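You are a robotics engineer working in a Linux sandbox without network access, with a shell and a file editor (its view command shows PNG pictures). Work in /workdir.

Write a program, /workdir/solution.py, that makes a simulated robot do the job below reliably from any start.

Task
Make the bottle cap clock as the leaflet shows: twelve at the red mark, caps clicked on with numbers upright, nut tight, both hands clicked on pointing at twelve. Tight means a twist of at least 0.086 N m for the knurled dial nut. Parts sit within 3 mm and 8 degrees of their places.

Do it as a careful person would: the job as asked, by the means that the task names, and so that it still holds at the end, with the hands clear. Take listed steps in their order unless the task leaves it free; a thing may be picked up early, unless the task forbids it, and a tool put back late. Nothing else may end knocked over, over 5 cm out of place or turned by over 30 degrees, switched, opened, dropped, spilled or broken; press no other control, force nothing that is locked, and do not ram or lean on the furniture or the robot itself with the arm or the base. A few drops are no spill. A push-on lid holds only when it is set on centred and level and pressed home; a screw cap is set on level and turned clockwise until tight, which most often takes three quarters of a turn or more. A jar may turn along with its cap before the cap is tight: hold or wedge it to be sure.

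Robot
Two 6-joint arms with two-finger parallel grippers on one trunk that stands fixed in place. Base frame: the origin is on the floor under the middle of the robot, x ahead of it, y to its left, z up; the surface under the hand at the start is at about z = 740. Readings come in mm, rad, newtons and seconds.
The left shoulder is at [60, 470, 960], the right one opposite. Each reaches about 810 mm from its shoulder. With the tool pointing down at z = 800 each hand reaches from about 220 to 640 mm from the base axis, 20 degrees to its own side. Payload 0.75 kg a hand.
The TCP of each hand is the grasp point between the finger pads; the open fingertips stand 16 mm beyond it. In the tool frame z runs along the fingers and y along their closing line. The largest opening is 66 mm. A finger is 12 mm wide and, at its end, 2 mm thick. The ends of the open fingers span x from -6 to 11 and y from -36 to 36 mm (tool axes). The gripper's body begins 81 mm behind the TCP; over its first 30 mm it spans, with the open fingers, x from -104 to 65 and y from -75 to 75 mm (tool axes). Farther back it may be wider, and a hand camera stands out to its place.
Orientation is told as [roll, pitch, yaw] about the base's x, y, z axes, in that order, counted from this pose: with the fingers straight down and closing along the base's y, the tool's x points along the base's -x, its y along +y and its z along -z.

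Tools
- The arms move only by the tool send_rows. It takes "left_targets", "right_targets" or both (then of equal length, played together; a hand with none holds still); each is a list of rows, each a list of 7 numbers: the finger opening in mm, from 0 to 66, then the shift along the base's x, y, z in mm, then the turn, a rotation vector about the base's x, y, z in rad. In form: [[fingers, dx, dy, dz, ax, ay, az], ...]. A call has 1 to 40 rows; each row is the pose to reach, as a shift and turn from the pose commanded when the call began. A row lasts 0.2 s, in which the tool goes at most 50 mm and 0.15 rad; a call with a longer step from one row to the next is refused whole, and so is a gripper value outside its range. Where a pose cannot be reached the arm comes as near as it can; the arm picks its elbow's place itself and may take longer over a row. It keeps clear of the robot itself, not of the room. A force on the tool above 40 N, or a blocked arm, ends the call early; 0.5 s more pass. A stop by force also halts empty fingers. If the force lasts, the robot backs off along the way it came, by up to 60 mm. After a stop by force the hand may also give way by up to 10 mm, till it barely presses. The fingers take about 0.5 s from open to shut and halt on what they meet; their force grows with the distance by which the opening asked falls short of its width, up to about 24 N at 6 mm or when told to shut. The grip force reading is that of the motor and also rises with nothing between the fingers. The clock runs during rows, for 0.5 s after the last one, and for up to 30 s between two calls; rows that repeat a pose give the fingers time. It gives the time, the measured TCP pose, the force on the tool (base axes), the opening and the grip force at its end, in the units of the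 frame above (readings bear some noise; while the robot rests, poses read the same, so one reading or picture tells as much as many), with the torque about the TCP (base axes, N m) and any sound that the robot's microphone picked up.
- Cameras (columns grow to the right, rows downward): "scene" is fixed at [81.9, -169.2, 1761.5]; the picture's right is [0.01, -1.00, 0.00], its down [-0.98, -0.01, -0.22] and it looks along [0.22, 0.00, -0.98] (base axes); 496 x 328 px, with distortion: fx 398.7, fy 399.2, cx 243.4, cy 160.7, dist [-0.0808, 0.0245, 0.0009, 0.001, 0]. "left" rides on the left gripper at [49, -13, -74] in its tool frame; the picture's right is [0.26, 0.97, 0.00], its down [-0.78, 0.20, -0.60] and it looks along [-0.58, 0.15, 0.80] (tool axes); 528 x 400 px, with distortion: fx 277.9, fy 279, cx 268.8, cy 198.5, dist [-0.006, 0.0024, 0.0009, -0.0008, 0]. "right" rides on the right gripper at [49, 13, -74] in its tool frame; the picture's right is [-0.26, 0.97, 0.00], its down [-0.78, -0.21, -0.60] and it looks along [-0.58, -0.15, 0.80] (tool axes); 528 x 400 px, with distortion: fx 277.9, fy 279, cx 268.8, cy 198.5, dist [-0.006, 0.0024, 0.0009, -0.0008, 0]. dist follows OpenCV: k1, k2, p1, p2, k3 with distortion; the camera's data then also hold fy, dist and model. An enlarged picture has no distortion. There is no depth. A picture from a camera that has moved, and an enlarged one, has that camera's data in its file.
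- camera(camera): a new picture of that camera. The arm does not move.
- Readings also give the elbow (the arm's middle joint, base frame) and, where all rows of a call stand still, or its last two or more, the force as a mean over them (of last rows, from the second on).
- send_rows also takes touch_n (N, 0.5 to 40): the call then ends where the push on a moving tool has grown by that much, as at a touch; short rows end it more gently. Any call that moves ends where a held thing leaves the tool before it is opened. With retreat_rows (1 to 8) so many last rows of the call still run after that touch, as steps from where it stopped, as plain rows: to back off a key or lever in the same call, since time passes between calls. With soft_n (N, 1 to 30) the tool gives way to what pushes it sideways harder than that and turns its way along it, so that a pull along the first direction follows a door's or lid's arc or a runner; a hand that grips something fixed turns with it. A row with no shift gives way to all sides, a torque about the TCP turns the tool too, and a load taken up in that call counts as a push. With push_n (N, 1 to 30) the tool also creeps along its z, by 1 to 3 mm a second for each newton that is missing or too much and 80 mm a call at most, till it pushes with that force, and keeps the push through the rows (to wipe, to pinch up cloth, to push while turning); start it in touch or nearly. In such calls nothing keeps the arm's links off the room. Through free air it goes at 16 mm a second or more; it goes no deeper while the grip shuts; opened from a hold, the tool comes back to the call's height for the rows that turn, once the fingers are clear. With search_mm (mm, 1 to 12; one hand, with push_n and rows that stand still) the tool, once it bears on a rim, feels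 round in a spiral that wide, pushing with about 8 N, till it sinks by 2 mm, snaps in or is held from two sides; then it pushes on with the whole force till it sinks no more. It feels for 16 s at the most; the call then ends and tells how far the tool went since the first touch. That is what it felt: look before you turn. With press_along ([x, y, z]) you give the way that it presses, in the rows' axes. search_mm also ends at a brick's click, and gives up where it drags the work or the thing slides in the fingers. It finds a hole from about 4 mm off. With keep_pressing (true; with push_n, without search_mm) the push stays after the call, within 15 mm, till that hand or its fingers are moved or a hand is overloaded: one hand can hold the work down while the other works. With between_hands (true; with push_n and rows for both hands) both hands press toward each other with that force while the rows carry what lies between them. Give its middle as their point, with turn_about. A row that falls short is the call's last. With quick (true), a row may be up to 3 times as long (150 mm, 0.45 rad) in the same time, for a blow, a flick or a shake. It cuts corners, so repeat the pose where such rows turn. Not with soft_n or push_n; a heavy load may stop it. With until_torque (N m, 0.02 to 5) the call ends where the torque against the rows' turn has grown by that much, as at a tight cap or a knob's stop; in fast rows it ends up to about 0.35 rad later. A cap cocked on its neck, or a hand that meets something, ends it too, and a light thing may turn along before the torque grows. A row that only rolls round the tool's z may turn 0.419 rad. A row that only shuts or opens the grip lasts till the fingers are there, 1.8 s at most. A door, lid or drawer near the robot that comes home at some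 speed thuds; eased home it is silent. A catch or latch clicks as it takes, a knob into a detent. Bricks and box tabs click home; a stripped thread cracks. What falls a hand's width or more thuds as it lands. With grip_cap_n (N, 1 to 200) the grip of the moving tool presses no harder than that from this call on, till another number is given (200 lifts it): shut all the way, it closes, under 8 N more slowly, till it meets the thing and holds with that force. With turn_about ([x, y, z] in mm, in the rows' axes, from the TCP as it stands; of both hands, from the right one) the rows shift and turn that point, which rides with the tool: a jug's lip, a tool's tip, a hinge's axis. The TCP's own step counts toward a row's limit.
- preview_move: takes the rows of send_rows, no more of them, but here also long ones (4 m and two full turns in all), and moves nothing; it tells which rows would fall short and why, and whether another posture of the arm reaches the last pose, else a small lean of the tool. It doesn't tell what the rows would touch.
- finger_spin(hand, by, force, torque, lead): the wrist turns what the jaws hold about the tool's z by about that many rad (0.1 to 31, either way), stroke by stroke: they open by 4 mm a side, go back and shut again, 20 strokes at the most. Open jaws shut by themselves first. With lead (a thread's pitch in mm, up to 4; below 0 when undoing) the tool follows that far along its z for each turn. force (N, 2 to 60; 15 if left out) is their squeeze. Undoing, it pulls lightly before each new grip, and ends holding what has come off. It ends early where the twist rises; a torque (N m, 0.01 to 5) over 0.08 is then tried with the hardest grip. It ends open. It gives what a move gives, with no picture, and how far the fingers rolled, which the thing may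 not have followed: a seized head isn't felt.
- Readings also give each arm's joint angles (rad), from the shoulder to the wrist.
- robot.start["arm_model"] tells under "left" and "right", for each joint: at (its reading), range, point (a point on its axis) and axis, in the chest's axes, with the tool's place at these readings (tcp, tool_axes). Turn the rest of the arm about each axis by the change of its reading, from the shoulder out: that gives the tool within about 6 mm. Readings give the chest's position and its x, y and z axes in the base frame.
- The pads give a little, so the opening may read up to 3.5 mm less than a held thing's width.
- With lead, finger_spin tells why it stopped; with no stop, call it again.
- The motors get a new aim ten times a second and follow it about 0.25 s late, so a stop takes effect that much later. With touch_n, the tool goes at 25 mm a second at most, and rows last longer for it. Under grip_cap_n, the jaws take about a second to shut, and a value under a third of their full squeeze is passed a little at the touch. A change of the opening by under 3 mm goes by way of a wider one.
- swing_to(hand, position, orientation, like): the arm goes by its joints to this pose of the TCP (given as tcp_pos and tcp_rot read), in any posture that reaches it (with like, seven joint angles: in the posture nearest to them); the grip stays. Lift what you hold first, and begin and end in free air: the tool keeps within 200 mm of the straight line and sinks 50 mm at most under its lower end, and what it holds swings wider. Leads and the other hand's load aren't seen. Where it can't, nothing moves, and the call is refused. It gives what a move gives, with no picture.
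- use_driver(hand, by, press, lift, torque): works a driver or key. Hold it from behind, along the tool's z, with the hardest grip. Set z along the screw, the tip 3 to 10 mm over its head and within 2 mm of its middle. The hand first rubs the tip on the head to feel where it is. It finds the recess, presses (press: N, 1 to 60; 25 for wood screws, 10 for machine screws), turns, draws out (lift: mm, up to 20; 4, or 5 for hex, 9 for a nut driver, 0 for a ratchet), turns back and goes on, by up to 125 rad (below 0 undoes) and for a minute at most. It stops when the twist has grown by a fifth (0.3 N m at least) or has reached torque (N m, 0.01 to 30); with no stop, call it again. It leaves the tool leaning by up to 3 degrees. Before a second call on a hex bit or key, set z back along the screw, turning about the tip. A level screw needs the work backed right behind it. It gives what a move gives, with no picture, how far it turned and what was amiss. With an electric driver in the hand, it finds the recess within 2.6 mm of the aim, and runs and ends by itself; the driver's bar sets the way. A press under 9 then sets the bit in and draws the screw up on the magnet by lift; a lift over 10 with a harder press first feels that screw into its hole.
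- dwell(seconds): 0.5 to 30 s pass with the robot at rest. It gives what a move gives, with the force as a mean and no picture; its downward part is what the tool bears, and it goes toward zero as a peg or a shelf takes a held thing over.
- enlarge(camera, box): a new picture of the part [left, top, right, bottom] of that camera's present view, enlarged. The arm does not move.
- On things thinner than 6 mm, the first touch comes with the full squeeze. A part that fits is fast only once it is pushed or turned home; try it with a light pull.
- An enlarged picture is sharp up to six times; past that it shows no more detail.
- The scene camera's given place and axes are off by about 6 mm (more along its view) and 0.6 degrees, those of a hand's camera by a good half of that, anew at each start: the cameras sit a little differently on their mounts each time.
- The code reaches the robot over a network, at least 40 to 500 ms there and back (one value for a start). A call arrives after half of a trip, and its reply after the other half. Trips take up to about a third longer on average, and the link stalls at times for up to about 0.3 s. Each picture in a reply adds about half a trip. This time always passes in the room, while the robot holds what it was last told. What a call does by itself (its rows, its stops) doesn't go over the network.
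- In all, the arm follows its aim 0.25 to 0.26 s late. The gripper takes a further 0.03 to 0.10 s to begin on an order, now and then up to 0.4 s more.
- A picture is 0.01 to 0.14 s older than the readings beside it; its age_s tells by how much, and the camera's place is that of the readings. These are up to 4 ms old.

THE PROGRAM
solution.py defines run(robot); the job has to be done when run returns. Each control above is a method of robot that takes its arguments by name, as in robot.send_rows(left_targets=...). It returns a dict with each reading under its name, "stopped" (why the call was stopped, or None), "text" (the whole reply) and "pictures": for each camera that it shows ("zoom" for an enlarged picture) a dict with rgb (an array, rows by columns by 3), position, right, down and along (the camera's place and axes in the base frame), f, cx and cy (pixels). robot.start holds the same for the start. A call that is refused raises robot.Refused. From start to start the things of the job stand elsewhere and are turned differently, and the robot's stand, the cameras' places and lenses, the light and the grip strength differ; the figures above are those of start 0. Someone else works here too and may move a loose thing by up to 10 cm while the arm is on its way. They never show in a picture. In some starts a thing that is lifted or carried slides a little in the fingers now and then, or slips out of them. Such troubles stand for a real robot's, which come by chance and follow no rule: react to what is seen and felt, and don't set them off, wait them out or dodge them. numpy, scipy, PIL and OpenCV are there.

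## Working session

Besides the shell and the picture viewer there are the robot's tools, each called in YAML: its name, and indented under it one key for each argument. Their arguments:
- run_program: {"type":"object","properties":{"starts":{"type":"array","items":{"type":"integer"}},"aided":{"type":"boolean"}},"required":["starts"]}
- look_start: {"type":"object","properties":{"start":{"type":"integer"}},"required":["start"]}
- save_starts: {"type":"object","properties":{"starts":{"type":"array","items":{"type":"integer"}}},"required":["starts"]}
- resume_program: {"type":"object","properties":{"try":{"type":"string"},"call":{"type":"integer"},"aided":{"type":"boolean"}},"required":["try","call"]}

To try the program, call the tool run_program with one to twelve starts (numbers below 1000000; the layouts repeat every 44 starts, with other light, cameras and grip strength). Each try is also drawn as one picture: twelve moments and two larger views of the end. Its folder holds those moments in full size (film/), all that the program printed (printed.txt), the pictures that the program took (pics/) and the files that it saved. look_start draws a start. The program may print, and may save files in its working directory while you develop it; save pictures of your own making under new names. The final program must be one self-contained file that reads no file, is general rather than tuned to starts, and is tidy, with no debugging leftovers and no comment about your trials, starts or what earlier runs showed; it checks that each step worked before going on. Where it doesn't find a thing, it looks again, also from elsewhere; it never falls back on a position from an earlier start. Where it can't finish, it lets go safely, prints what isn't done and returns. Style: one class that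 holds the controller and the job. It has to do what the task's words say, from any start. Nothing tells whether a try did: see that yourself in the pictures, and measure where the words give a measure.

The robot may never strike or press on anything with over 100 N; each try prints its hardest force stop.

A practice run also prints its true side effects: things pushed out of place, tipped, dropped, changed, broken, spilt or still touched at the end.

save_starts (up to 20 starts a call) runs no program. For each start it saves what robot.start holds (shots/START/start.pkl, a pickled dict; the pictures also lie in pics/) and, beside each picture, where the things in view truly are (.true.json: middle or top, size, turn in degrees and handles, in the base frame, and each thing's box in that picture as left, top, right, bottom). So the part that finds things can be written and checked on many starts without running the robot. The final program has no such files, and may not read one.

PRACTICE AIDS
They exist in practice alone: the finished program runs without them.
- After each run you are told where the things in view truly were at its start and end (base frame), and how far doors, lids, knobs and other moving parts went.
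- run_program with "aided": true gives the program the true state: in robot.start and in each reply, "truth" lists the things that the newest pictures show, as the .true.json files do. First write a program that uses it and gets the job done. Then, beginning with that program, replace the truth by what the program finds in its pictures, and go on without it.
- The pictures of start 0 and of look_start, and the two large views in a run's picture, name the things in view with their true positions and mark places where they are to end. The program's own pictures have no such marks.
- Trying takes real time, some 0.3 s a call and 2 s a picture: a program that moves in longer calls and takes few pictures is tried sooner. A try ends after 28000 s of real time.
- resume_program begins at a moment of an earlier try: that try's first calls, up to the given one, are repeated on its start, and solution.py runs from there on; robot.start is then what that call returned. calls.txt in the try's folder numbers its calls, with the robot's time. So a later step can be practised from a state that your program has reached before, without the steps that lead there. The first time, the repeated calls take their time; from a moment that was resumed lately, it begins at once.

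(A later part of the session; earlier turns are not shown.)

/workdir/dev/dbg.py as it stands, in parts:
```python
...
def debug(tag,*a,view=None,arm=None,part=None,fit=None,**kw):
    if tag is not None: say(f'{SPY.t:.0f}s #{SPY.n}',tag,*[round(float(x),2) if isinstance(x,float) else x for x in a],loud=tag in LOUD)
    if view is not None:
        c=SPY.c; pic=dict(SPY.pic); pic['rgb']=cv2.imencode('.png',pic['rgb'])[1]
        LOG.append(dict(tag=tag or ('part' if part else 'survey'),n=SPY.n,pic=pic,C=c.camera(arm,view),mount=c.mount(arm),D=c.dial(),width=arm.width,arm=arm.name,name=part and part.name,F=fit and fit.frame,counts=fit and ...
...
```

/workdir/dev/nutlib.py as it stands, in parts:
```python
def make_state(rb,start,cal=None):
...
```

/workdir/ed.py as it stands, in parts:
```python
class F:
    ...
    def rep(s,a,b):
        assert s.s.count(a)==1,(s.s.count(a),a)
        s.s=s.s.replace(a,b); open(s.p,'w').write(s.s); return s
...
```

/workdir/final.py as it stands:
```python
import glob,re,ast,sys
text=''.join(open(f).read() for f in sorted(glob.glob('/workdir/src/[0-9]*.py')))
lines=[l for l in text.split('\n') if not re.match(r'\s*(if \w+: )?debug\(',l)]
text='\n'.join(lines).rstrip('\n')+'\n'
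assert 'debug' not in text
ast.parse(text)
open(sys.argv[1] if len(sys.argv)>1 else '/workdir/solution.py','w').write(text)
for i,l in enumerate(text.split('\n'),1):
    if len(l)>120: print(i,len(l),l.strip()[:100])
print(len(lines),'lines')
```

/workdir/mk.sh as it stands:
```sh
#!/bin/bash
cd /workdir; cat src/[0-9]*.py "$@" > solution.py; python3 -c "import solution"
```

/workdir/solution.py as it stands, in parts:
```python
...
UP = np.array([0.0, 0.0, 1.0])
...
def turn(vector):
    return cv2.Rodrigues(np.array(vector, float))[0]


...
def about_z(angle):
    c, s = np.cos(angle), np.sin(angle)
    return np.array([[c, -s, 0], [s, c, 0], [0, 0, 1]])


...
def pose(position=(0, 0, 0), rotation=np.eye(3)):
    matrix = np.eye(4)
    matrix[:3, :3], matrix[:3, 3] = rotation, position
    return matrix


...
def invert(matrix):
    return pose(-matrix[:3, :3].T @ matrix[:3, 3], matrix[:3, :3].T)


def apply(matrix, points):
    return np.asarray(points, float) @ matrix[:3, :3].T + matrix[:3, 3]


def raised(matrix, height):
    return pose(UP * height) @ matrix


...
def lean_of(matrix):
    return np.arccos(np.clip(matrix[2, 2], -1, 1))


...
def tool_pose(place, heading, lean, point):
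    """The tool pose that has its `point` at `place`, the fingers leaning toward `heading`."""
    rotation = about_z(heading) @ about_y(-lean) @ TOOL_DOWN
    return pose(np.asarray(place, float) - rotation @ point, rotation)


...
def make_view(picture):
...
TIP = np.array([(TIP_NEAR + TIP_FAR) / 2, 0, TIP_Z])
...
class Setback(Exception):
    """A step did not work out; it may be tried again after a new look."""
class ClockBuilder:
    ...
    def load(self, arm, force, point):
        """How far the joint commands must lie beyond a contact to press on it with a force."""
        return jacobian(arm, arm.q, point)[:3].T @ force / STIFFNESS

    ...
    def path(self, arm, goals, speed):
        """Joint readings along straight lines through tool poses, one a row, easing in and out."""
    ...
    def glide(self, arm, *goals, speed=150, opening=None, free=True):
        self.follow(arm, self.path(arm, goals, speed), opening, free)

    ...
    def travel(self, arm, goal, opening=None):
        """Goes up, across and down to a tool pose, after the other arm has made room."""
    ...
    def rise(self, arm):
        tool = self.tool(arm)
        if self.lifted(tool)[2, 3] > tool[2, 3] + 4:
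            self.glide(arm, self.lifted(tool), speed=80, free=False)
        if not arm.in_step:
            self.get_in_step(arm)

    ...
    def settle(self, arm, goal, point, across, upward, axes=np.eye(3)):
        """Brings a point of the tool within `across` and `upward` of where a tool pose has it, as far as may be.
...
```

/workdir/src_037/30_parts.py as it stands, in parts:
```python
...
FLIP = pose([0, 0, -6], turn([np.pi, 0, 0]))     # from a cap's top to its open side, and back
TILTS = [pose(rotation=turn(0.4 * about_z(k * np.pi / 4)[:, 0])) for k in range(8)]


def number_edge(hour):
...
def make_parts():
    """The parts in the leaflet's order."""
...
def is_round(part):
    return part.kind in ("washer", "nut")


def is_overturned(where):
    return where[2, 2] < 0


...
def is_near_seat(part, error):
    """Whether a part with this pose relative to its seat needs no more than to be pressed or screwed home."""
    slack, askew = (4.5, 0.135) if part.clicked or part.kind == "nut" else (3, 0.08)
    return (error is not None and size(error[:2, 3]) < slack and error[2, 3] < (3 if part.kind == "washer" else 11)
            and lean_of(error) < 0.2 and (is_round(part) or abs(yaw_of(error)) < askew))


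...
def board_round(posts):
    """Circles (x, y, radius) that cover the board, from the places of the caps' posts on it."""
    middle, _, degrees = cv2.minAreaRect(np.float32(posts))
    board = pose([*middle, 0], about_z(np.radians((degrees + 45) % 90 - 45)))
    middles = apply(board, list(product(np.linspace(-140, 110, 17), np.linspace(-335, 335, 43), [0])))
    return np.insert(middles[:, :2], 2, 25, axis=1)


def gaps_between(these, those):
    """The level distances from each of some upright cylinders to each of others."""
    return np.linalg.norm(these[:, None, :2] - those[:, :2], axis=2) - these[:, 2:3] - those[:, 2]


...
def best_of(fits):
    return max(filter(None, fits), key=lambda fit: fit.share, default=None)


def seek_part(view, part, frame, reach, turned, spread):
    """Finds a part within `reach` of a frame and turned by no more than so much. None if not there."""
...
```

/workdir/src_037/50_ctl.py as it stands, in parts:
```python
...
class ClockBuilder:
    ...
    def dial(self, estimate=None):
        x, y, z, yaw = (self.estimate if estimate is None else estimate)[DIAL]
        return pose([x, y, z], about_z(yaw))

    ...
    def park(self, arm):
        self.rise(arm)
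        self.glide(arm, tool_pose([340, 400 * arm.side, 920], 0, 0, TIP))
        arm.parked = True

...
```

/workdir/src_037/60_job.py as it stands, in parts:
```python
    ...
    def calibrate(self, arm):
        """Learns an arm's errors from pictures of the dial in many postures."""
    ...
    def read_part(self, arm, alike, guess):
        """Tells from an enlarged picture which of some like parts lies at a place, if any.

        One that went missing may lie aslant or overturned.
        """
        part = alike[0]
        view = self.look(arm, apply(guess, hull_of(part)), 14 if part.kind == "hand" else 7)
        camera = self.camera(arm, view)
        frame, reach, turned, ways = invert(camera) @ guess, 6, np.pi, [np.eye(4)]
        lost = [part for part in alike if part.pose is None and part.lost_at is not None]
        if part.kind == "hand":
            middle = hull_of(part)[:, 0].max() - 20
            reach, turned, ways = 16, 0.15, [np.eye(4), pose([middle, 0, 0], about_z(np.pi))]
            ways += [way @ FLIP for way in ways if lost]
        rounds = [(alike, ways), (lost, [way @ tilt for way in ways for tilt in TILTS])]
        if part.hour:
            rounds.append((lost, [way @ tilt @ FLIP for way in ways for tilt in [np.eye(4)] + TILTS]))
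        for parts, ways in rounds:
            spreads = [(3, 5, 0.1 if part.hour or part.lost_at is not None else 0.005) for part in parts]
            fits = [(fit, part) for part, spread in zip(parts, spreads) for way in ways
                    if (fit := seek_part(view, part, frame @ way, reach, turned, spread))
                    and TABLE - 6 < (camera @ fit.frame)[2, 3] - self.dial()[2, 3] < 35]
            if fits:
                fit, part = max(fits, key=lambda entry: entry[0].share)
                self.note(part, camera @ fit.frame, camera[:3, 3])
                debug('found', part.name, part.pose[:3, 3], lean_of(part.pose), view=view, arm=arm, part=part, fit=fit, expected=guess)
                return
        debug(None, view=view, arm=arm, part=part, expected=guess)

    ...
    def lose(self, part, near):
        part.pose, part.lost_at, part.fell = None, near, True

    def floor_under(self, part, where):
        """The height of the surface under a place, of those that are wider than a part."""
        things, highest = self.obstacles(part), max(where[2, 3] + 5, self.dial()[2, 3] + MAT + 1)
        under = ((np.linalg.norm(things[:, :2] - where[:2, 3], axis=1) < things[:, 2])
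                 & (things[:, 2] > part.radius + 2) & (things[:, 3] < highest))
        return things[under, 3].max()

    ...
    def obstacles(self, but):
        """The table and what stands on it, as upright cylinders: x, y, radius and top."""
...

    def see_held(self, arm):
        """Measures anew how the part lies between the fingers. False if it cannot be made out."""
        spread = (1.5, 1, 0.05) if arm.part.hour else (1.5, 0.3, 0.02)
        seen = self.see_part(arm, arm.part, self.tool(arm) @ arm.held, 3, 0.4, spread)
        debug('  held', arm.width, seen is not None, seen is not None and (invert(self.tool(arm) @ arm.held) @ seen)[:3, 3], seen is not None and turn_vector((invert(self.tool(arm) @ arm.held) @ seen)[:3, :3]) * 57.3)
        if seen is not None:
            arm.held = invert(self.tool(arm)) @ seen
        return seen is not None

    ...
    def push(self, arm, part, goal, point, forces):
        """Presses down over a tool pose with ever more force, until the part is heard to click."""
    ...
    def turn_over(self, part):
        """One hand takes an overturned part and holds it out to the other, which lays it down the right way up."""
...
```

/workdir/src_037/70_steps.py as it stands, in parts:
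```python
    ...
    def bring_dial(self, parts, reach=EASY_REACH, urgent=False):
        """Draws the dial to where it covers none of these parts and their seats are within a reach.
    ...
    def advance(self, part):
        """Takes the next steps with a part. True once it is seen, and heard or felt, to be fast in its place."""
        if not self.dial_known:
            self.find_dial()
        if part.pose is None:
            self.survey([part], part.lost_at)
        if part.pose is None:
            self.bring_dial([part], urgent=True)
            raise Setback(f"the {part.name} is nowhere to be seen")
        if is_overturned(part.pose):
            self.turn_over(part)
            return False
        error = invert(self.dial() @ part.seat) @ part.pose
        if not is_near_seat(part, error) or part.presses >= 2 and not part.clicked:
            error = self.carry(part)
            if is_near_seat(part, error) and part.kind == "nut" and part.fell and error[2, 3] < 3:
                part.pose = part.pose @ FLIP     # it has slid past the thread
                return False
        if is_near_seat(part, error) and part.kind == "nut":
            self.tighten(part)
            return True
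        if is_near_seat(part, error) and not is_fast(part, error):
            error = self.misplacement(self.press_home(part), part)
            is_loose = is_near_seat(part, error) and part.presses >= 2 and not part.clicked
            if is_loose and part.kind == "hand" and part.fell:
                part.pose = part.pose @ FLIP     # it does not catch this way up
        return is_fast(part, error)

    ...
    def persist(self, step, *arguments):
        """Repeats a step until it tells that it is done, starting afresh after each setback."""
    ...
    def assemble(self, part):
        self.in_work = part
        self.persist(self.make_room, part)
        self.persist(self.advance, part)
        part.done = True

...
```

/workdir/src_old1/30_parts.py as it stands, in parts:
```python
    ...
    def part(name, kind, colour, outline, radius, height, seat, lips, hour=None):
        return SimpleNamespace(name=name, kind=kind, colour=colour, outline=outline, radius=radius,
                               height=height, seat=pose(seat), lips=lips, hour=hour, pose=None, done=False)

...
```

View /workdir/v/a.png

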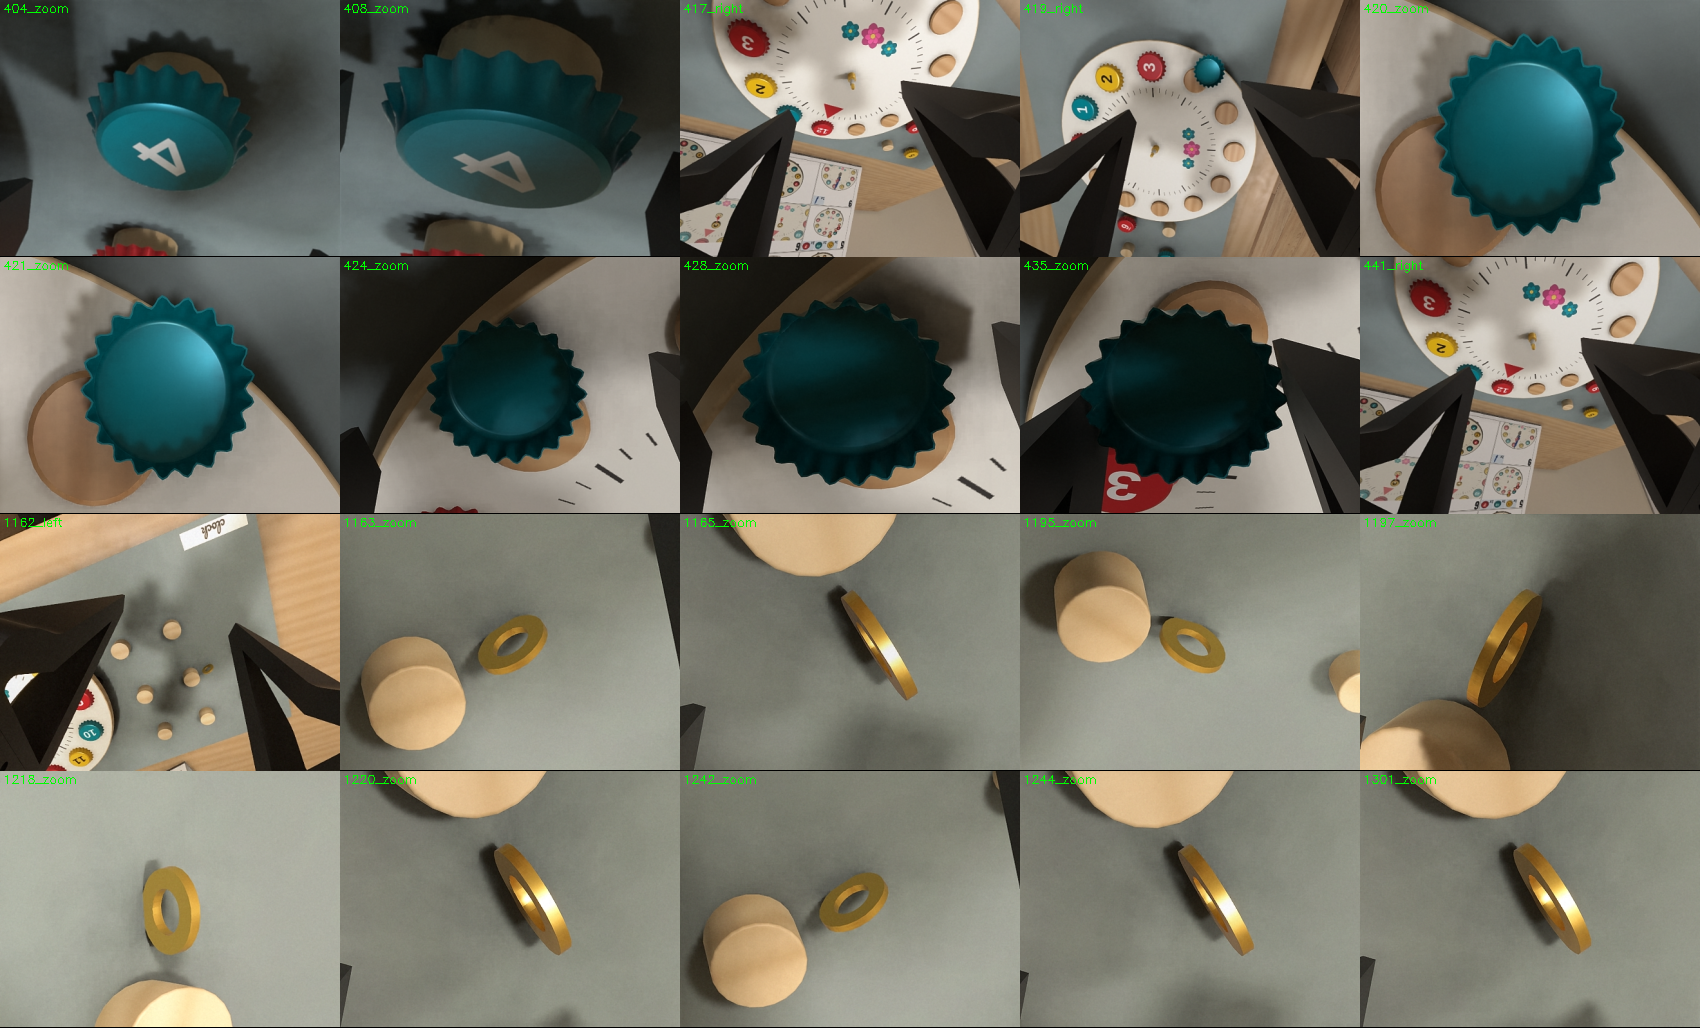

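```bash
cd /workdir && cat dev/n3.py; cat dev/nutlib.py | head -40; sed -n '/^def fit_part/,$p' src/30_parts.py; grep -n "def tool_pose" -A10 src/*.py | cut -d- -f3-; grep -n "def lean_of" -A3 src/10_geom.py; sed -n '/    def look/,/    def see_dial/p' src/50_ctl.py; cat runs/037_start399/pics/1163_zoom.json; wc -l runs/037_start399/calls.txt; awk 'NR>=1' runs/037_start399/calls.txt | grep -n "swing_to" | tail -5
```

```text
def body(rb):
    c=make_state(rb,345,'/workdir/dev/cal345.pkl'); R=c.arms[1]; nut=c.parts[13]
    c.set_fingers(R,40); c.glide(R,raised(c.tool(R),45),speed=60,free=False); c.get_in_step(R)
    c.see_dial(R); c.nearest_x=420
    nut.pose=pose((c.dial()@nut.seat)[:3,3]+UP)
    c.tighten(nut); debug('truth',truth(c,R))
    R.idle_torques=[.06]; R.bias[:]=[.004,-.006,.008,0,.004,0]
    c.find_dial([R]); c.tighten(nut); debug('truth',truth(c,R))

def make_state(rb,start,cal=None):
    fake=SimpleNamespace(start=pickle.load(open(f'/workdir/shots/{start}/start.pkl','rb')))
    c=ClockBuilder(fake); c.robot=rb; rb.c=c; c.take_readings(rb.start)
    for p in c.parts[:13]: p.done=True
    c.in_work=c.parts[13]
    for a in c.arms: c.lose_step(a); a.opening=a.width
    c.arms[0].parked=True
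    if cal:
        c.estimate,c.covariance=pickle.load(open(cal,'rb')); c.arms[1].calibrated=True; c.dial_known=True
    return c
def truth(c,arm,new=True):
    if new: c.robot.camera(camera=arm.name)
    t={x['name']:x for x in SPY.truth}; n,d=t.get('knurled dial nut'),t.get('clock dial')
    if d: truth.d=d
    d=truth.d
    return (f"NUT {(n['yaw']-d['yaw'])%360:.0f} z {n['centre'][2]} at {n['centre'][:2]} dial yaw {d['yaw']}" if n else 'no nut')
def run(robot):
    global SPY
    SPY=rb=Spy(robot)
    try: body(rb)
    finally: pickle.dump(LOG,open('log.pkl','wb')); pickle.dump(rb.replies,open('replies.pkl','wb'))
def nut_grip(c,arm,nut,roll,depth=None,point=None):
    away=nut.pose[:3,3]-arm.shoulder
    return invert(nut.pose)@tool_pose(nut.pose[:3,3]-UP*(depth or nut.depth),np.arctan2(away[1],away[0])-roll,0,NUT_POINT if point is None else point)
def regrip(c,arm,nut,roll,depth=None):
    c.follow(arm,np.linspace(arm.q,np.r_[arm.q[:5],roll],8)[1:],free=False)
    seen=c.see_part(arm,nut,nut.pose,4,0,(2,1,.01))
    debug('  truth',truth(c,arm,False),'seen',seen is not None and seen[:3,3]-(c.dial()@nut.seat)[:3,3])
    if seen is not None: c.estimate[DIAL_PLACE[:2]],nut.pose=seen[:2,3],pose(seen[:3,3])
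    c.settle(arm,nut.pose@nut_grip(c,arm,nut,roll,depth),NUT_POINT,.6,.9)
    debug('  gap',c.tool(arm)[:3,:3].T@c.gap(arm,nut.pose@nut_grip(c,arm,nut,roll,depth),NUT_POINT))
def fine(c,arm,down,total,step,reads=1,pics=True):
    start=arm.q; middle=apply(forward(arm,start)[0],NUT_POINT)
    command=c.aim(arm,start)+c.load(arm,-down*UP,NUT_POINT); q=start
    for _ in range(round(abs(total/step))):
        rows,count=[],int(abs(step)/.13)+1
        for _ in range(count):
            last,q=q,q+[0,0,0,0,0,step/count]
            drift=middle-apply(forward(arm,q)[0],NUT_POINT)
def fit_part(view, part, frame, spread):
    """Fits a part's outline from a frame that may be off by a shift, a rise and a tilt. None if it fails."""
    scale = view.focal[0] / frame[2, 3]
    shift, rise, tilt = spread
    reaches = [max(2.0, round(scale * width)) for width in (1.6, 1.2, 0.8, 0.4, 0.25, 0.2)]
    close = max(0.7, scale * (0.3 if part.kind == "nut" else 0.25 if part.hour else 0.2))
    fit = fit_outline(view, frame, part.outline, [shift, shift, rise, tilt, tilt, 1e-6 if is_round(part) else 0.05],
                      reaches, close=close)
    eye = invert(fit.frame)[:3, 3]
    whole = [len(edge[0]) for edge in part.outline(eye)]
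    hits, seen = fit.counts[0]
    if not part.hour:
        has_hole = part.kind == "washer" or fit.counts[-1][0] >= 0.25 * fit.counts[-1][1]
        least = 0.5 if part.kind == "nut" and fit.share > 0.7 else 0.65
        good = hits > least * seen and fit.hits > 0.4 * min(sum(whole), 120) and has_hole
    elif eye[2] < 0:
        good = hits > 0.65 * seen and seen > 0.35 * whole[0] and is_blank(view, fit.frame)
    else:
        good = hits > 0.85 * seen and seen > 0.8 * whole[0]
    return fit if good and fit.share > 0.55 else None


def spot_part(view, part, frame, reach, count, least=0.15):
    """Frames within `reach` of a frame's origin at which something has a part's colour and size."""
    if part.kind == "hand":
        return match_outline(view, frame, part.outline, reach, 2.0, np.arange(90) * np.pi / 45, count, least)
    disc = [(*circle(part.radius - 0.5, -part.height / 2, 40), part.colour)]
    return match_outline(view, frame, lambda eye: disc, reach, 1.2, [0], count, least)


def best_of(fits):
    return max(filter(None, fits), key=lambda fit: fit.share, default=None)


def seek_part(view, part, frame, reach, turned, spread):
    """Finds a part within `reach` of a frame and turned by no more than so much. None if not there."""
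    step = 0.035 if part.kind == "hand" else 0.1
    if part.hour and invert(frame)[2, 3] < 0:
        step, turned = 0.05, np.pi / TEETH
    yaws = [0] if is_round(part) else np.arange(-round(turned / step), round(turned / step) + 1) * step
    starts = match_outline(view, frame, part.outline, reach, 1.0 if part.kind == "hand" else 0.5, yaws, 2)
    return best_of(fit_part(view, part, start, spread) for start in starts)


src/10_geom.py:81:def tool_pose(place, heading, lean, point):
    """The tool pose that has its `point` at `place`, the fingers leaning toward `heading`."""
    rotation = about_z(heading) @ about_y(-lean) @ TOOL_DOWN
    return pose(np.asarray(place, float) - rotation @ point, rotation)


def slopes(function, x, step):
    """A function's value and its derivatives by forward differences."""
    value = function(x)
    steps = np.eye(len(x)) * step
    return value, np.stack([(function(x + s) - value) / s.sum() for s in steps], 1)
69:def lean_of(matrix):
70-    return np.arccos(np.clip(matrix[2, 2], -1, 1))
71-
72-
    def look(self, arm, points=None, margin=0):
        """A picture of the hand's camera, enlarged to some points and a margin if they are given."""
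        if points is None:
            picture = self.robot.camera(camera=arm.name)["pictures"][arm.name]
        else:
            points = apply(invert(self.tool(arm) @ self.mount(arm)), points)
            pixels, shape = project(arm.lens, points), arm.lens.shape
            span = np.ptp(pixels, axis=0) + 2 * margin * arm.lens.focal / max(points[:, 2].min(), 20)
            half = np.clip((span / shape).max(), 1 / 6, 1) * shape / 2
            middle = np.clip((pixels.min(0) + pixels.max(0)) / 2, half, shape - half)
            box = np.round(np.r_[middle - half, middle + half]).astype(int).tolist()
            picture = self.robot.enlarge(camera=arm.name, box=box)["pictures"]["zoom"]
        view = make_view(picture)
        q = backward(arm, view.pose @ invert(arm.nominal_mount))
        if q is not None and np.abs(q - arm.q).max() < 0.05:
            arm.q = q
        view.q = arm.q
        hide_fingers(view, self.mount(arm), arm.width)
        return view

    def camera(self, arm, view, estimate=None):
        """Where the hand's camera truly was for a picture."""
        return self.tool(arm, view.q, estimate) @ self.mount(arm, estimate)

    def learn_from_fingers(self, arm):
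        """Finds where the camera sits on the hand from its own fingertips. Over the bright dial."""
        view = self.look(arm, apply(self.tool(arm), [TIP]), arm.width / 2 + 6)
        view.hidden *= 0
        edge = finger_edge(arm.width)
        fit = fit_outline(view, invert(self.mount(arm)), lambda eye: [edge], [3, 3, 3, 1e-3, 1e-3, 1e-3],
                          (30, 16, 8, 4, 2, 2), TIP)
        if fit.share < 0.6:
            return False
        seen = apply(fit.frame, TIP)
        self.learn(lambda estimate: apply(self.mount(arm, estimate), seen) - TIP, np.eye(3) * 0.25 ** 2)
        return True

    def dial_misfit(self, arm, view, frame, estimate=None):
        """How far the dial of the estimate lies from a frame fitted in a picture, near the fingertips."""
        pivot = apply(invert(frame) @ invert(self.mount(arm)), TIP)
        gap = invert(frame) @ invert(self.camera(arm, view, estimate)) @ self.dial(estimate)
        return np.r_[apply(gap, pivot) - pivot, turn_vector(gap[:3, :3])]

    def see_dial(self, arm):
{"position": [381.6, 232.9, 947.1], "right": [0.3661, 0.9297, 0.0411], "down": [0.8476, -0.3513, 0.3978], "along": [0.3843, -0.1108, -0.9165], "f": 1661.3, "cx": -54.7, "cy": -50.7, "age_s": 0.022}1235 runs/037_start399/calls.txt
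1:1 0.9 s swing_to
3:3 5.4 s swing_to
298:298 550.0 s swing_to
```

save_starts:
  starts: [399]

```text
shots/399: start.pkl, pics/000_scene.true.json, pics/000_right.true.json, pics/000_left.true.json
```

```bash
cd /workdir && python - <<'E'
from ed import F
F('30_parts.py').rep('''TILTS = [pose(rotation=turn(0.4 * about_z(k * np.pi / 4)[:, 0])) for k in range(8)]
''','''TILTS = [pose(rotation=turn(0.4 * about_z(k * np.pi / 4)[:, 0])) for k in range(8)]
ON_EDGE = [pose(rotation=turn(np.pi / 2 * about_z(k * np.pi / 8)[:, 0])) for k in range(8)]
''').rep('''    slack, askew = (4.5, 0.135) if''','''    slack, askew = (4.5, 0.115) if''')
F('60_job.py').rep('''        One that went missing may lie aslant or overturned.''','''        One that went missing may lie aslant or overturned, or stand on its edge.''').rep('''        rounds = [(alike, ways), (lost, [way @ tilt for way in ways for tilt in TILTS])]
''','''        rounds = [(alike, ways), (lost, [way @ tilt for way in ways for tilt in TILTS] + ON_EDGE * is_round(part))]
''').rep('''    def see_held(self, arm):''','''    def topple(self, part):
        """Pushes over a disc that stands on its edge, toward where there is room for it."""
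        things, floor = self.obstacles(part), self.floor_under(part, part.pose)
        middle = np.r_[apply(part.pose, -UP * part.height / 2)[:2], floor + 1.2 * part.radius]
        pushes = []
        for arm, lean, angle in product(self.arms, (0, 0.3, 0.55), np.arange(16) * np.pi / 8):
            away, way = middle - arm.shoulder, about_z(angle)[:, 0]
            stroke = [tool_pose(middle + along * way, np.arctan2(away[1], away[0]), lean, TIP)
                      for along in (-17, -5, 7)]
            crowding = max(self.crowding(arm, goal, 2, things) for goal in stroke)
            fallen = np.r_[middle + part.radius * way][None, :] * [1, 1, 0] + part.radius * UP
            room = gaps_between(fallen, things[things[:, 3] > floor + 1]).min(initial=15)
            if crowding < 1.2:
                pushes.append((crowding + lean - 3 * abs(way @ part.pose[:3, 2]) - room / 15, arm, stroke))
        self.lose(part, middle)
        if not pushes:
            self.bring_dial([part], urgent=True)
            raise Setback(f"no finger reaches the {part.name}, which stands on its edge")
        _, arm, stroke = min(pushes, key=lambda push: push[0])
        debug('topple', arm.name, middle, stroke[-1][:3, 3] - stroke[0][:3, 3], len(pushes))
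        self.travel(arm, raised(stroke[0], 14), opening=2)
        self.glide(arm, stroke[0], speed=30)
        self.settle(arm, stroke[0], TIP, 1.5, 1)
        self.glide(arm, stroke[-1], speed=20, free=False)
        self.rise(arm)

    def see_held(self, arm):''')
F('60_job.py').rep('''            fallen = np.r_[middle + part.radius * way][None, :] * [1, 1, 0] + part.radius * UP
''','''            fallen = np.array([[*(middle + part.radius * way)[:2], part.radius]])
''')
F('70_steps.py').rep('''        if is_overturned(part.pose):
            self.turn_over(part)
            return False
''','''        if is_round(part) and abs(part.pose[2, 2]) < 0.55:
            self.topple(part)
            return False
        if is_overturned(part.pose):
            self.turn_over(part)
            return False
''')
E
./mk.sh dev/dbg.py dev/full.py; cat > dev/t30.py <<'E'
import sys,json,glob,os,time; sys.path.insert(0,'/workdir')
from solution import *
P={p.name:p for p in make_parts()}; w=P['washer']
fs=sorted(glob.glob('runs/037_start399/pics/*_zoom.json'),key=lambda f:int(os.path.basename(f).split('_')[0]))[-26:]
for f in fs:
    d=json.load(open(f)); d['rgb']=cv2.imread(f[:-4]+'png')[...,::-1].copy(); v=make_view(d); cam=v.pose
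    if cam[2,3]<880: continue
    ray=cam[:3,:3]@np.r_[(v.shape/2-[d['cx'],d['cy']])/d['f'],1]; g=pose(cam[:3,3]+ray*(752-cam[2,3])/ray[2]); fr=invert(cam)@g
    out=[]; t=time.time()
    for ways in([np.eye(4)],TILTS,ON_EDGE):
        b=best_of(seek_part(v,w,fr@x,6,np.pi,(3,5,.1)) for x in ways)
        out.append(b and (round(b.share,2),round(lean_of(cam@b.frame),2),(cam@b.frame)[:3,2].round(2).tolist(),(cam@b.frame)[:3,3].round().tolist()))
    print(os.path.basename(f),out,round(time.time()-t,1))
# edge-on robustness
for p in (w,P['nut']):
    for z in np.linspace(-7,1,33):
        F=invert(pose([150,0,z],np.array([[0,0,-1],[1,0,0],[0,-1,0.]])))
        seek_part(v,p,F,6,np.pi,(3,5,.1))
print('no crash')
E
python dev/t30.py; rm -f trace.txt
```

```text
980_zoom.json [None, (np.float64(0.78), np.float64(0.55), [0.42, 0.31, 0.85], [513.0, 227.0, 752.0]), (np.float64(0.96), np.float64(1.55), [0.97, 0.23, 0.02], [512.0, 227.0, 753.0])] 0.4
1004_zoom.json [None, (np.float64(0.79), np.float64(0.44), [0.37, 0.21, 0.91], [517.0, 237.0, 752.0]), (np.float64(0.88), np.float64(1.55), [0.97, 0.23, 0.02], [517.0, 237.0, 752.0])] 0.3
1035_zoom.json [None, (np.float64(0.82), np.float64(0.55), [0.46, -0.25, 0.85], [516.0, 241.0, 749.0]), (np.float64(0.9), np.float64(1.53), [0.97, 0.24, 0.04], [514.0, 239.0, 752.0])] 0.4
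1059_zoom.json [None, (np.float64(0.76), np.float64(0.55), [0.42, 0.31, 0.85], [513.0, 227.0, 752.0]), (np.float64(0.96), np.float64(1.55), [0.97, 0.23, 0.02], [512.0, 227.0, 753.0])] 0.3
1084_zoom.json [None, (np.float64(0.82), np.float64(0.43), [0.36, 0.22, 0.91], [517.0, 237.0, 752.0]), (np.float64(0.94), np.float64(1.55), [0.97, 0.24, 0.02], [517.0, 237.0, 752.0])] 0.3
1115_zoom.json [None, (np.float64(0.85), np.float64(0.55), [0.45, -0.26, 0.85], [516.0, 242.0, 749.0]), (np.float64(0.93), np.float64(1.53), [0.96, 0.26, 0.04], [515.0, 241.0, 750.0])] 0.4
1140_zoom.json [None, (np.float64(0.81), np.float64(0.54), [0.41, 0.31, 0.86], [512.0, 227.0, 752.0]), (np.float64(0.96), np.float64(1.55), [0.97, 0.22, 0.02], [512.0, 227.0, 752.0])] 0.3
1163_zoom.json [None, (np.float64(0.83), np.float64(0.43), [0.35, 0.22, 0.91], [517.0, 237.0, 752.0]), (np.float64(0.9), np.float64(1.55), [0.97, 0.24, 0.02], [517.0, 237.0, 752.0])] 0.3
1195_zoom.json [None, (np.float64(0.85), np.float64(0.55), [0.46, -0.25, 0.85], [516.0, 241.0, 749.0]), (np.float64(0.92), np.float64(1.53), [0.96, 0.26, 0.04], [515.0, 241.0, 750.0])] 0.4
1218_zoom.json [None, (np.float64(0.79), np.float64(0.55), [0.42, 0.31, 0.85], [513.0, 227.0, 752.0]), (np.float64(0.96), np.float64(1.55), [0.97, 0.23, 0.02], [512.0, 227.0, 753.0])] 0.3
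1242_zoom.json [None, (np.float64(0.82), np.float64(0.43), [0.36, 0.22, 0.91], [517.0, 237.0, 752.0]), (np.float64(0.9), np.float64(1.55), [0.97, 0.23, 0.02], [517.0, 237.0, 752.0])] 0.3
1274_zoom.json [None, (np.float64(0.86), np.float64(0.55), [0.45, -0.25, 0.85], [516.0, 241.0, 749.0]), (np.float64(0.93), np.float64(1.53), [0.96, 0.27, 0.04], [515.0, 241.0, 749.0])] 0.4
1299_zoom.json [None, (np.float64(0.79), np.float64(0.54), [0.42, 0.31, 0.86], [513.0, 227.0, 752.0]), (np.float64(0.94), np.float64(1.55), [0.97, 0.22, 0.02], [512.0, 227.0, 753.0])] 0.3
no crash/workdir/solution.py:342: RuntimeWarning: divide by zero encountered in divide
  flat = points + (eye - points) * points[:, 2:] / (points[:, 2:] - eye[2])
/workdir/solution.py:342: RuntimeWarning: invalid value encountered in divide
  flat = points + (eye - points) * points[:, 2:] / (points[:, 2:] - eye[2])
/workdir/solution.py:343: RuntimeWarning: invalid value encountered in cast
  cells = tuple(np.clip(np.round(flat[:, :2] / step).astype(int) + half, 0, 2 * half).T)
```

```bash
cd /workdir && cat > dev/n4.py <<'E'
def body(rb):
    c=make_state(rb,399); L,R=c.arms; w=c.parts[12]; w.done=False; c.in_work=w
    L.parked=False; R.parked=False
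    for a in c.arms: c.park(a)
    c.calibrate(L); R.calibrated=True
    import json
    tr=json.load(open('/workdir/shots/399/pics/000_scene.true.json')); tr=tr if isinstance(tr,list) else tr['things']
    off=c.dial()[:3,3]-[475,1,775]; debug('END','offset',off)
    names='twelve one two three four five six seven eight nine ten eleven'.split()
    T={t['name']:np.array(t['centre']) for t in tr}
    for p,n in zip(c.parts,names):
        if f'number {n} cap' in T: p.stand=pose(T[f'number {n} cap']+off+[0,0,3])
    c.board=board_round([p.stand[:2,3] for p in c.parts[:12] if p.stand is not None]); c.nearest_x=450
    w.stand=pose(np.array([497,292,759])+off); n=c.parts[13]; n.pose=n.stand=pose(np.array([567,292,761])+off)
    c.lose(w,np.array([500,280,780.]))
    try: c.assemble(w); debug('END','done')
    except Setback as e: debug('END','failed',e)
    c.persist(c.withdraw)
LOUD=('END','topple','found')
E
./mk.sh dev/dbg.py dev/nutlib.py dev/n4.py; sed -n 918,930p runs/037_start399/calls.txt | tr '\n' ';'
```

```text
918 1588.7 s send_rows;919 1589.0 s enlarge;920 1590.7 s send_rows;921 1592.7 s send_rows;922 1598.5 s send_rows;923 1598.8 s camera;924 1602.2 s send_rows;925 1602.5 s camera;926 1606.8 s send_rows;927 1607.1 s camera;928 1614.6 s send_rows;929 1614.9 s camera;930 1619.0 s send_rows;
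```

resume_program:
  try: "037_start399"
  call: 925
  aided: true

```text
start 399: the program ran to its end; ended at 1813 s after 110 calls; force stops 0; side effects: none; picture: runs/039_start399/film.png
truly, at the start (base frame, mm): clock dial middle [520.0, -13.0, 773.0], turned -89.0 degrees; brass washer middle [497.0, 292.0, 758.0], turned 91.0 degrees; number one cap middle [516.0, -185.0, 760.0], turned -69.0 degrees; number two cap middle [583.0, 159.0, 760.0], turned -124.0 degrees; number three cap middle [517.0, -250.0, 760.0], turned -81.0 degrees; number four cap middle [443.0, 158.0, 760.0], turned -34.0 degrees; number five cap middle [582.0, 224.0, 760.0], turned -104.0 degrees; number six cap middle [586.0, -185.0, 760.0], turned -59.0 degrees; number seven cap middle [442.0, 223.0, 760.0], turned -149.0 degrees; number eight cap middle [587.0, -250.0, 760.0], turned -77.0 degrees; number nine cap middle [513.0, 159.0, 760.0], turned -114.0 degrees; number ten cap middle [446.0, -186.0, 760.0], turned -49.0 degrees; number eleven cap middle [447.0, -251.0, 760.0], turned -97.0 degrees; number twelve cap middle [512.0, 224.0, 760.0], turned -134.0 degrees; knurled dial nut middle [567.0, 292.0, 758.0], turned 91.0 degrees; hour hand middle [474.0, -319.0, 760.0], turned -89.0 degrees
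truly, at the end (base frame, mm): clock dial middle [475.0, 1.0, 773.0], turned -90.0 degrees; brass washer middle [475.0, 1.0, 776.0], turned 158.0 degrees; number one cap middle [557.0, -46.0, 778.0], turned -93.0 degrees; number two cap middle [523.0, -80.0, 778.0], turned -90.0 degrees; number three cap middle [476.0, -93.0, 778.0], turned -92.0 degrees; number four cap middle [429.0, -81.0, 778.0], turned -90.0 degrees; number five cap middle [394.0, -46.0, 778.0], turned -90.0 degrees; number six cap middle [381.0, 1.0, 778.0], turned -90.0 degrees; number seven cap middle [394.0, 48.0, 778.0], turned -90.0 degrees; number eight cap middle [428.0, 82.0, 778.0], turned -90.0 degrees; number nine cap middle [475.0, 95.0, 778.0], turned -91.0 degrees; number ten cap middle [522.0, 82.0, 778.0], turned -90.0 degrees; number eleven cap middle [557.0, 48.0, 778.0], turned -82.0 degrees; number twelve cap middle [569.0, 1.0, 778.0], turned -90.0 degrees; knurled dial nut middle [567.0, 292.0, 758.0], turned 91.0 degrees; hour hand middle [473.0, -319.0, 760.0], turned -89.0 degrees
1674s #30 END offset [ 4.08  9.95 -0.46]
1722s #59 found washer [507.31 259.22 756.45] 1.59
1722s #61 topple left [506.59 259.   758.14] [-24.   0.   0.] 26
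1750s #71 found washer [497.26 255.83 750.04] 0.0
1802s #106 END done
```

```bash
cd /workdir && python final.py && rm -f trace.txt && python -c "import solution" && grep -c "debug\|truth" solution.py; wc -l solution.py; rm -rf src_040; cp -r src src_040; cp solution.py sol_040.py; diff sol_037.py solution.py
```

```text
1994 lines
0
1993 solution.py
502a503
> ON_EDGE = [pose(rotation=turn(np.pi / 2 * about_z(k * np.pi / 8)[:, 0])) for k in range(8)]
602c603
<     slack, askew = (4.5, 0.135) if part.clicked or part.kind == "nut" else (3, 0.08)
---
>     slack, askew = (4.5, 0.115) if part.clicked or part.kind == "nut" else (3, 0.08)
1215c1216
<         One that went missing may lie aslant or overturned.
---
>         One that went missing may lie aslant or overturned, or stand on its edge.
1226c1227
<         rounds = [(alike, ways), (lost, [way @ tilt for way in ways for tilt in TILTS])]
---
>         rounds = [(alike, ways), (lost, [way @ tilt for way in ways for tilt in TILTS] + ON_EDGE * is_round(part))]
1490a1492,1516
>     def topple(self, part):
>         """Pushes over a disc that stands on its edge, toward where there is room for it."""
>         things, floor = self.obstacles(part), self.floor_under(part, part.pose)
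>         middle = np.r_[apply(part.pose, -UP * part.height / 2)[:2], floor + 1.2 * part.radius]
>         pushes = []
>         for arm, lean, angle in product(self.arms, (0, 0.3, 0.55), np.arange(16) * np.pi / 8):
>             away, way = middle - arm.shoulder, about_z(angle)[:, 0]
>             stroke = [tool_pose(middle + along * way, np.arctan2(away[1], away[0]), lean, TIP)
>                       for along in (-17, -5, 7)]
>             crowding = max(self.crowding(arm, goal, 2, things) for goal in stroke)
>             fallen = np.array([[*(middle + part.radius * way)[:2], part.radius]])
>             room = gaps_between(fallen, things[things[:, 3] > floor + 1]).min(initial=15)
>             if crowding < 1.2:
>                 pushes.append((crowding + lean - 3 * abs(way @ part.pose[:3, 2]) - room / 15, arm, stroke))
>         self.lose(part, middle)
>         if not pushes:
>             self.bring_dial([part], urgent=True)
>             raise Setback(f"no finger reaches the {part.name}, which stands on its edge")
>         _, arm, stroke = min(pushes, key=lambda push: push[0])
>         self.travel(arm, raised(stroke[0], 14), opening=2)
>         self.glide(arm, stroke[0], speed=30)
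>         self.settle(arm, stroke[0], TIP, 1.5, 1)
>         self.glide(arm, stroke[-1], speed=20, free=False)
>         self.rise(arm)
> 
1851a1878,1880
>         if is_round(part) and abs(part.pose[2, 2]) < 0.55:
>             self.topple(part)
>             return False
```

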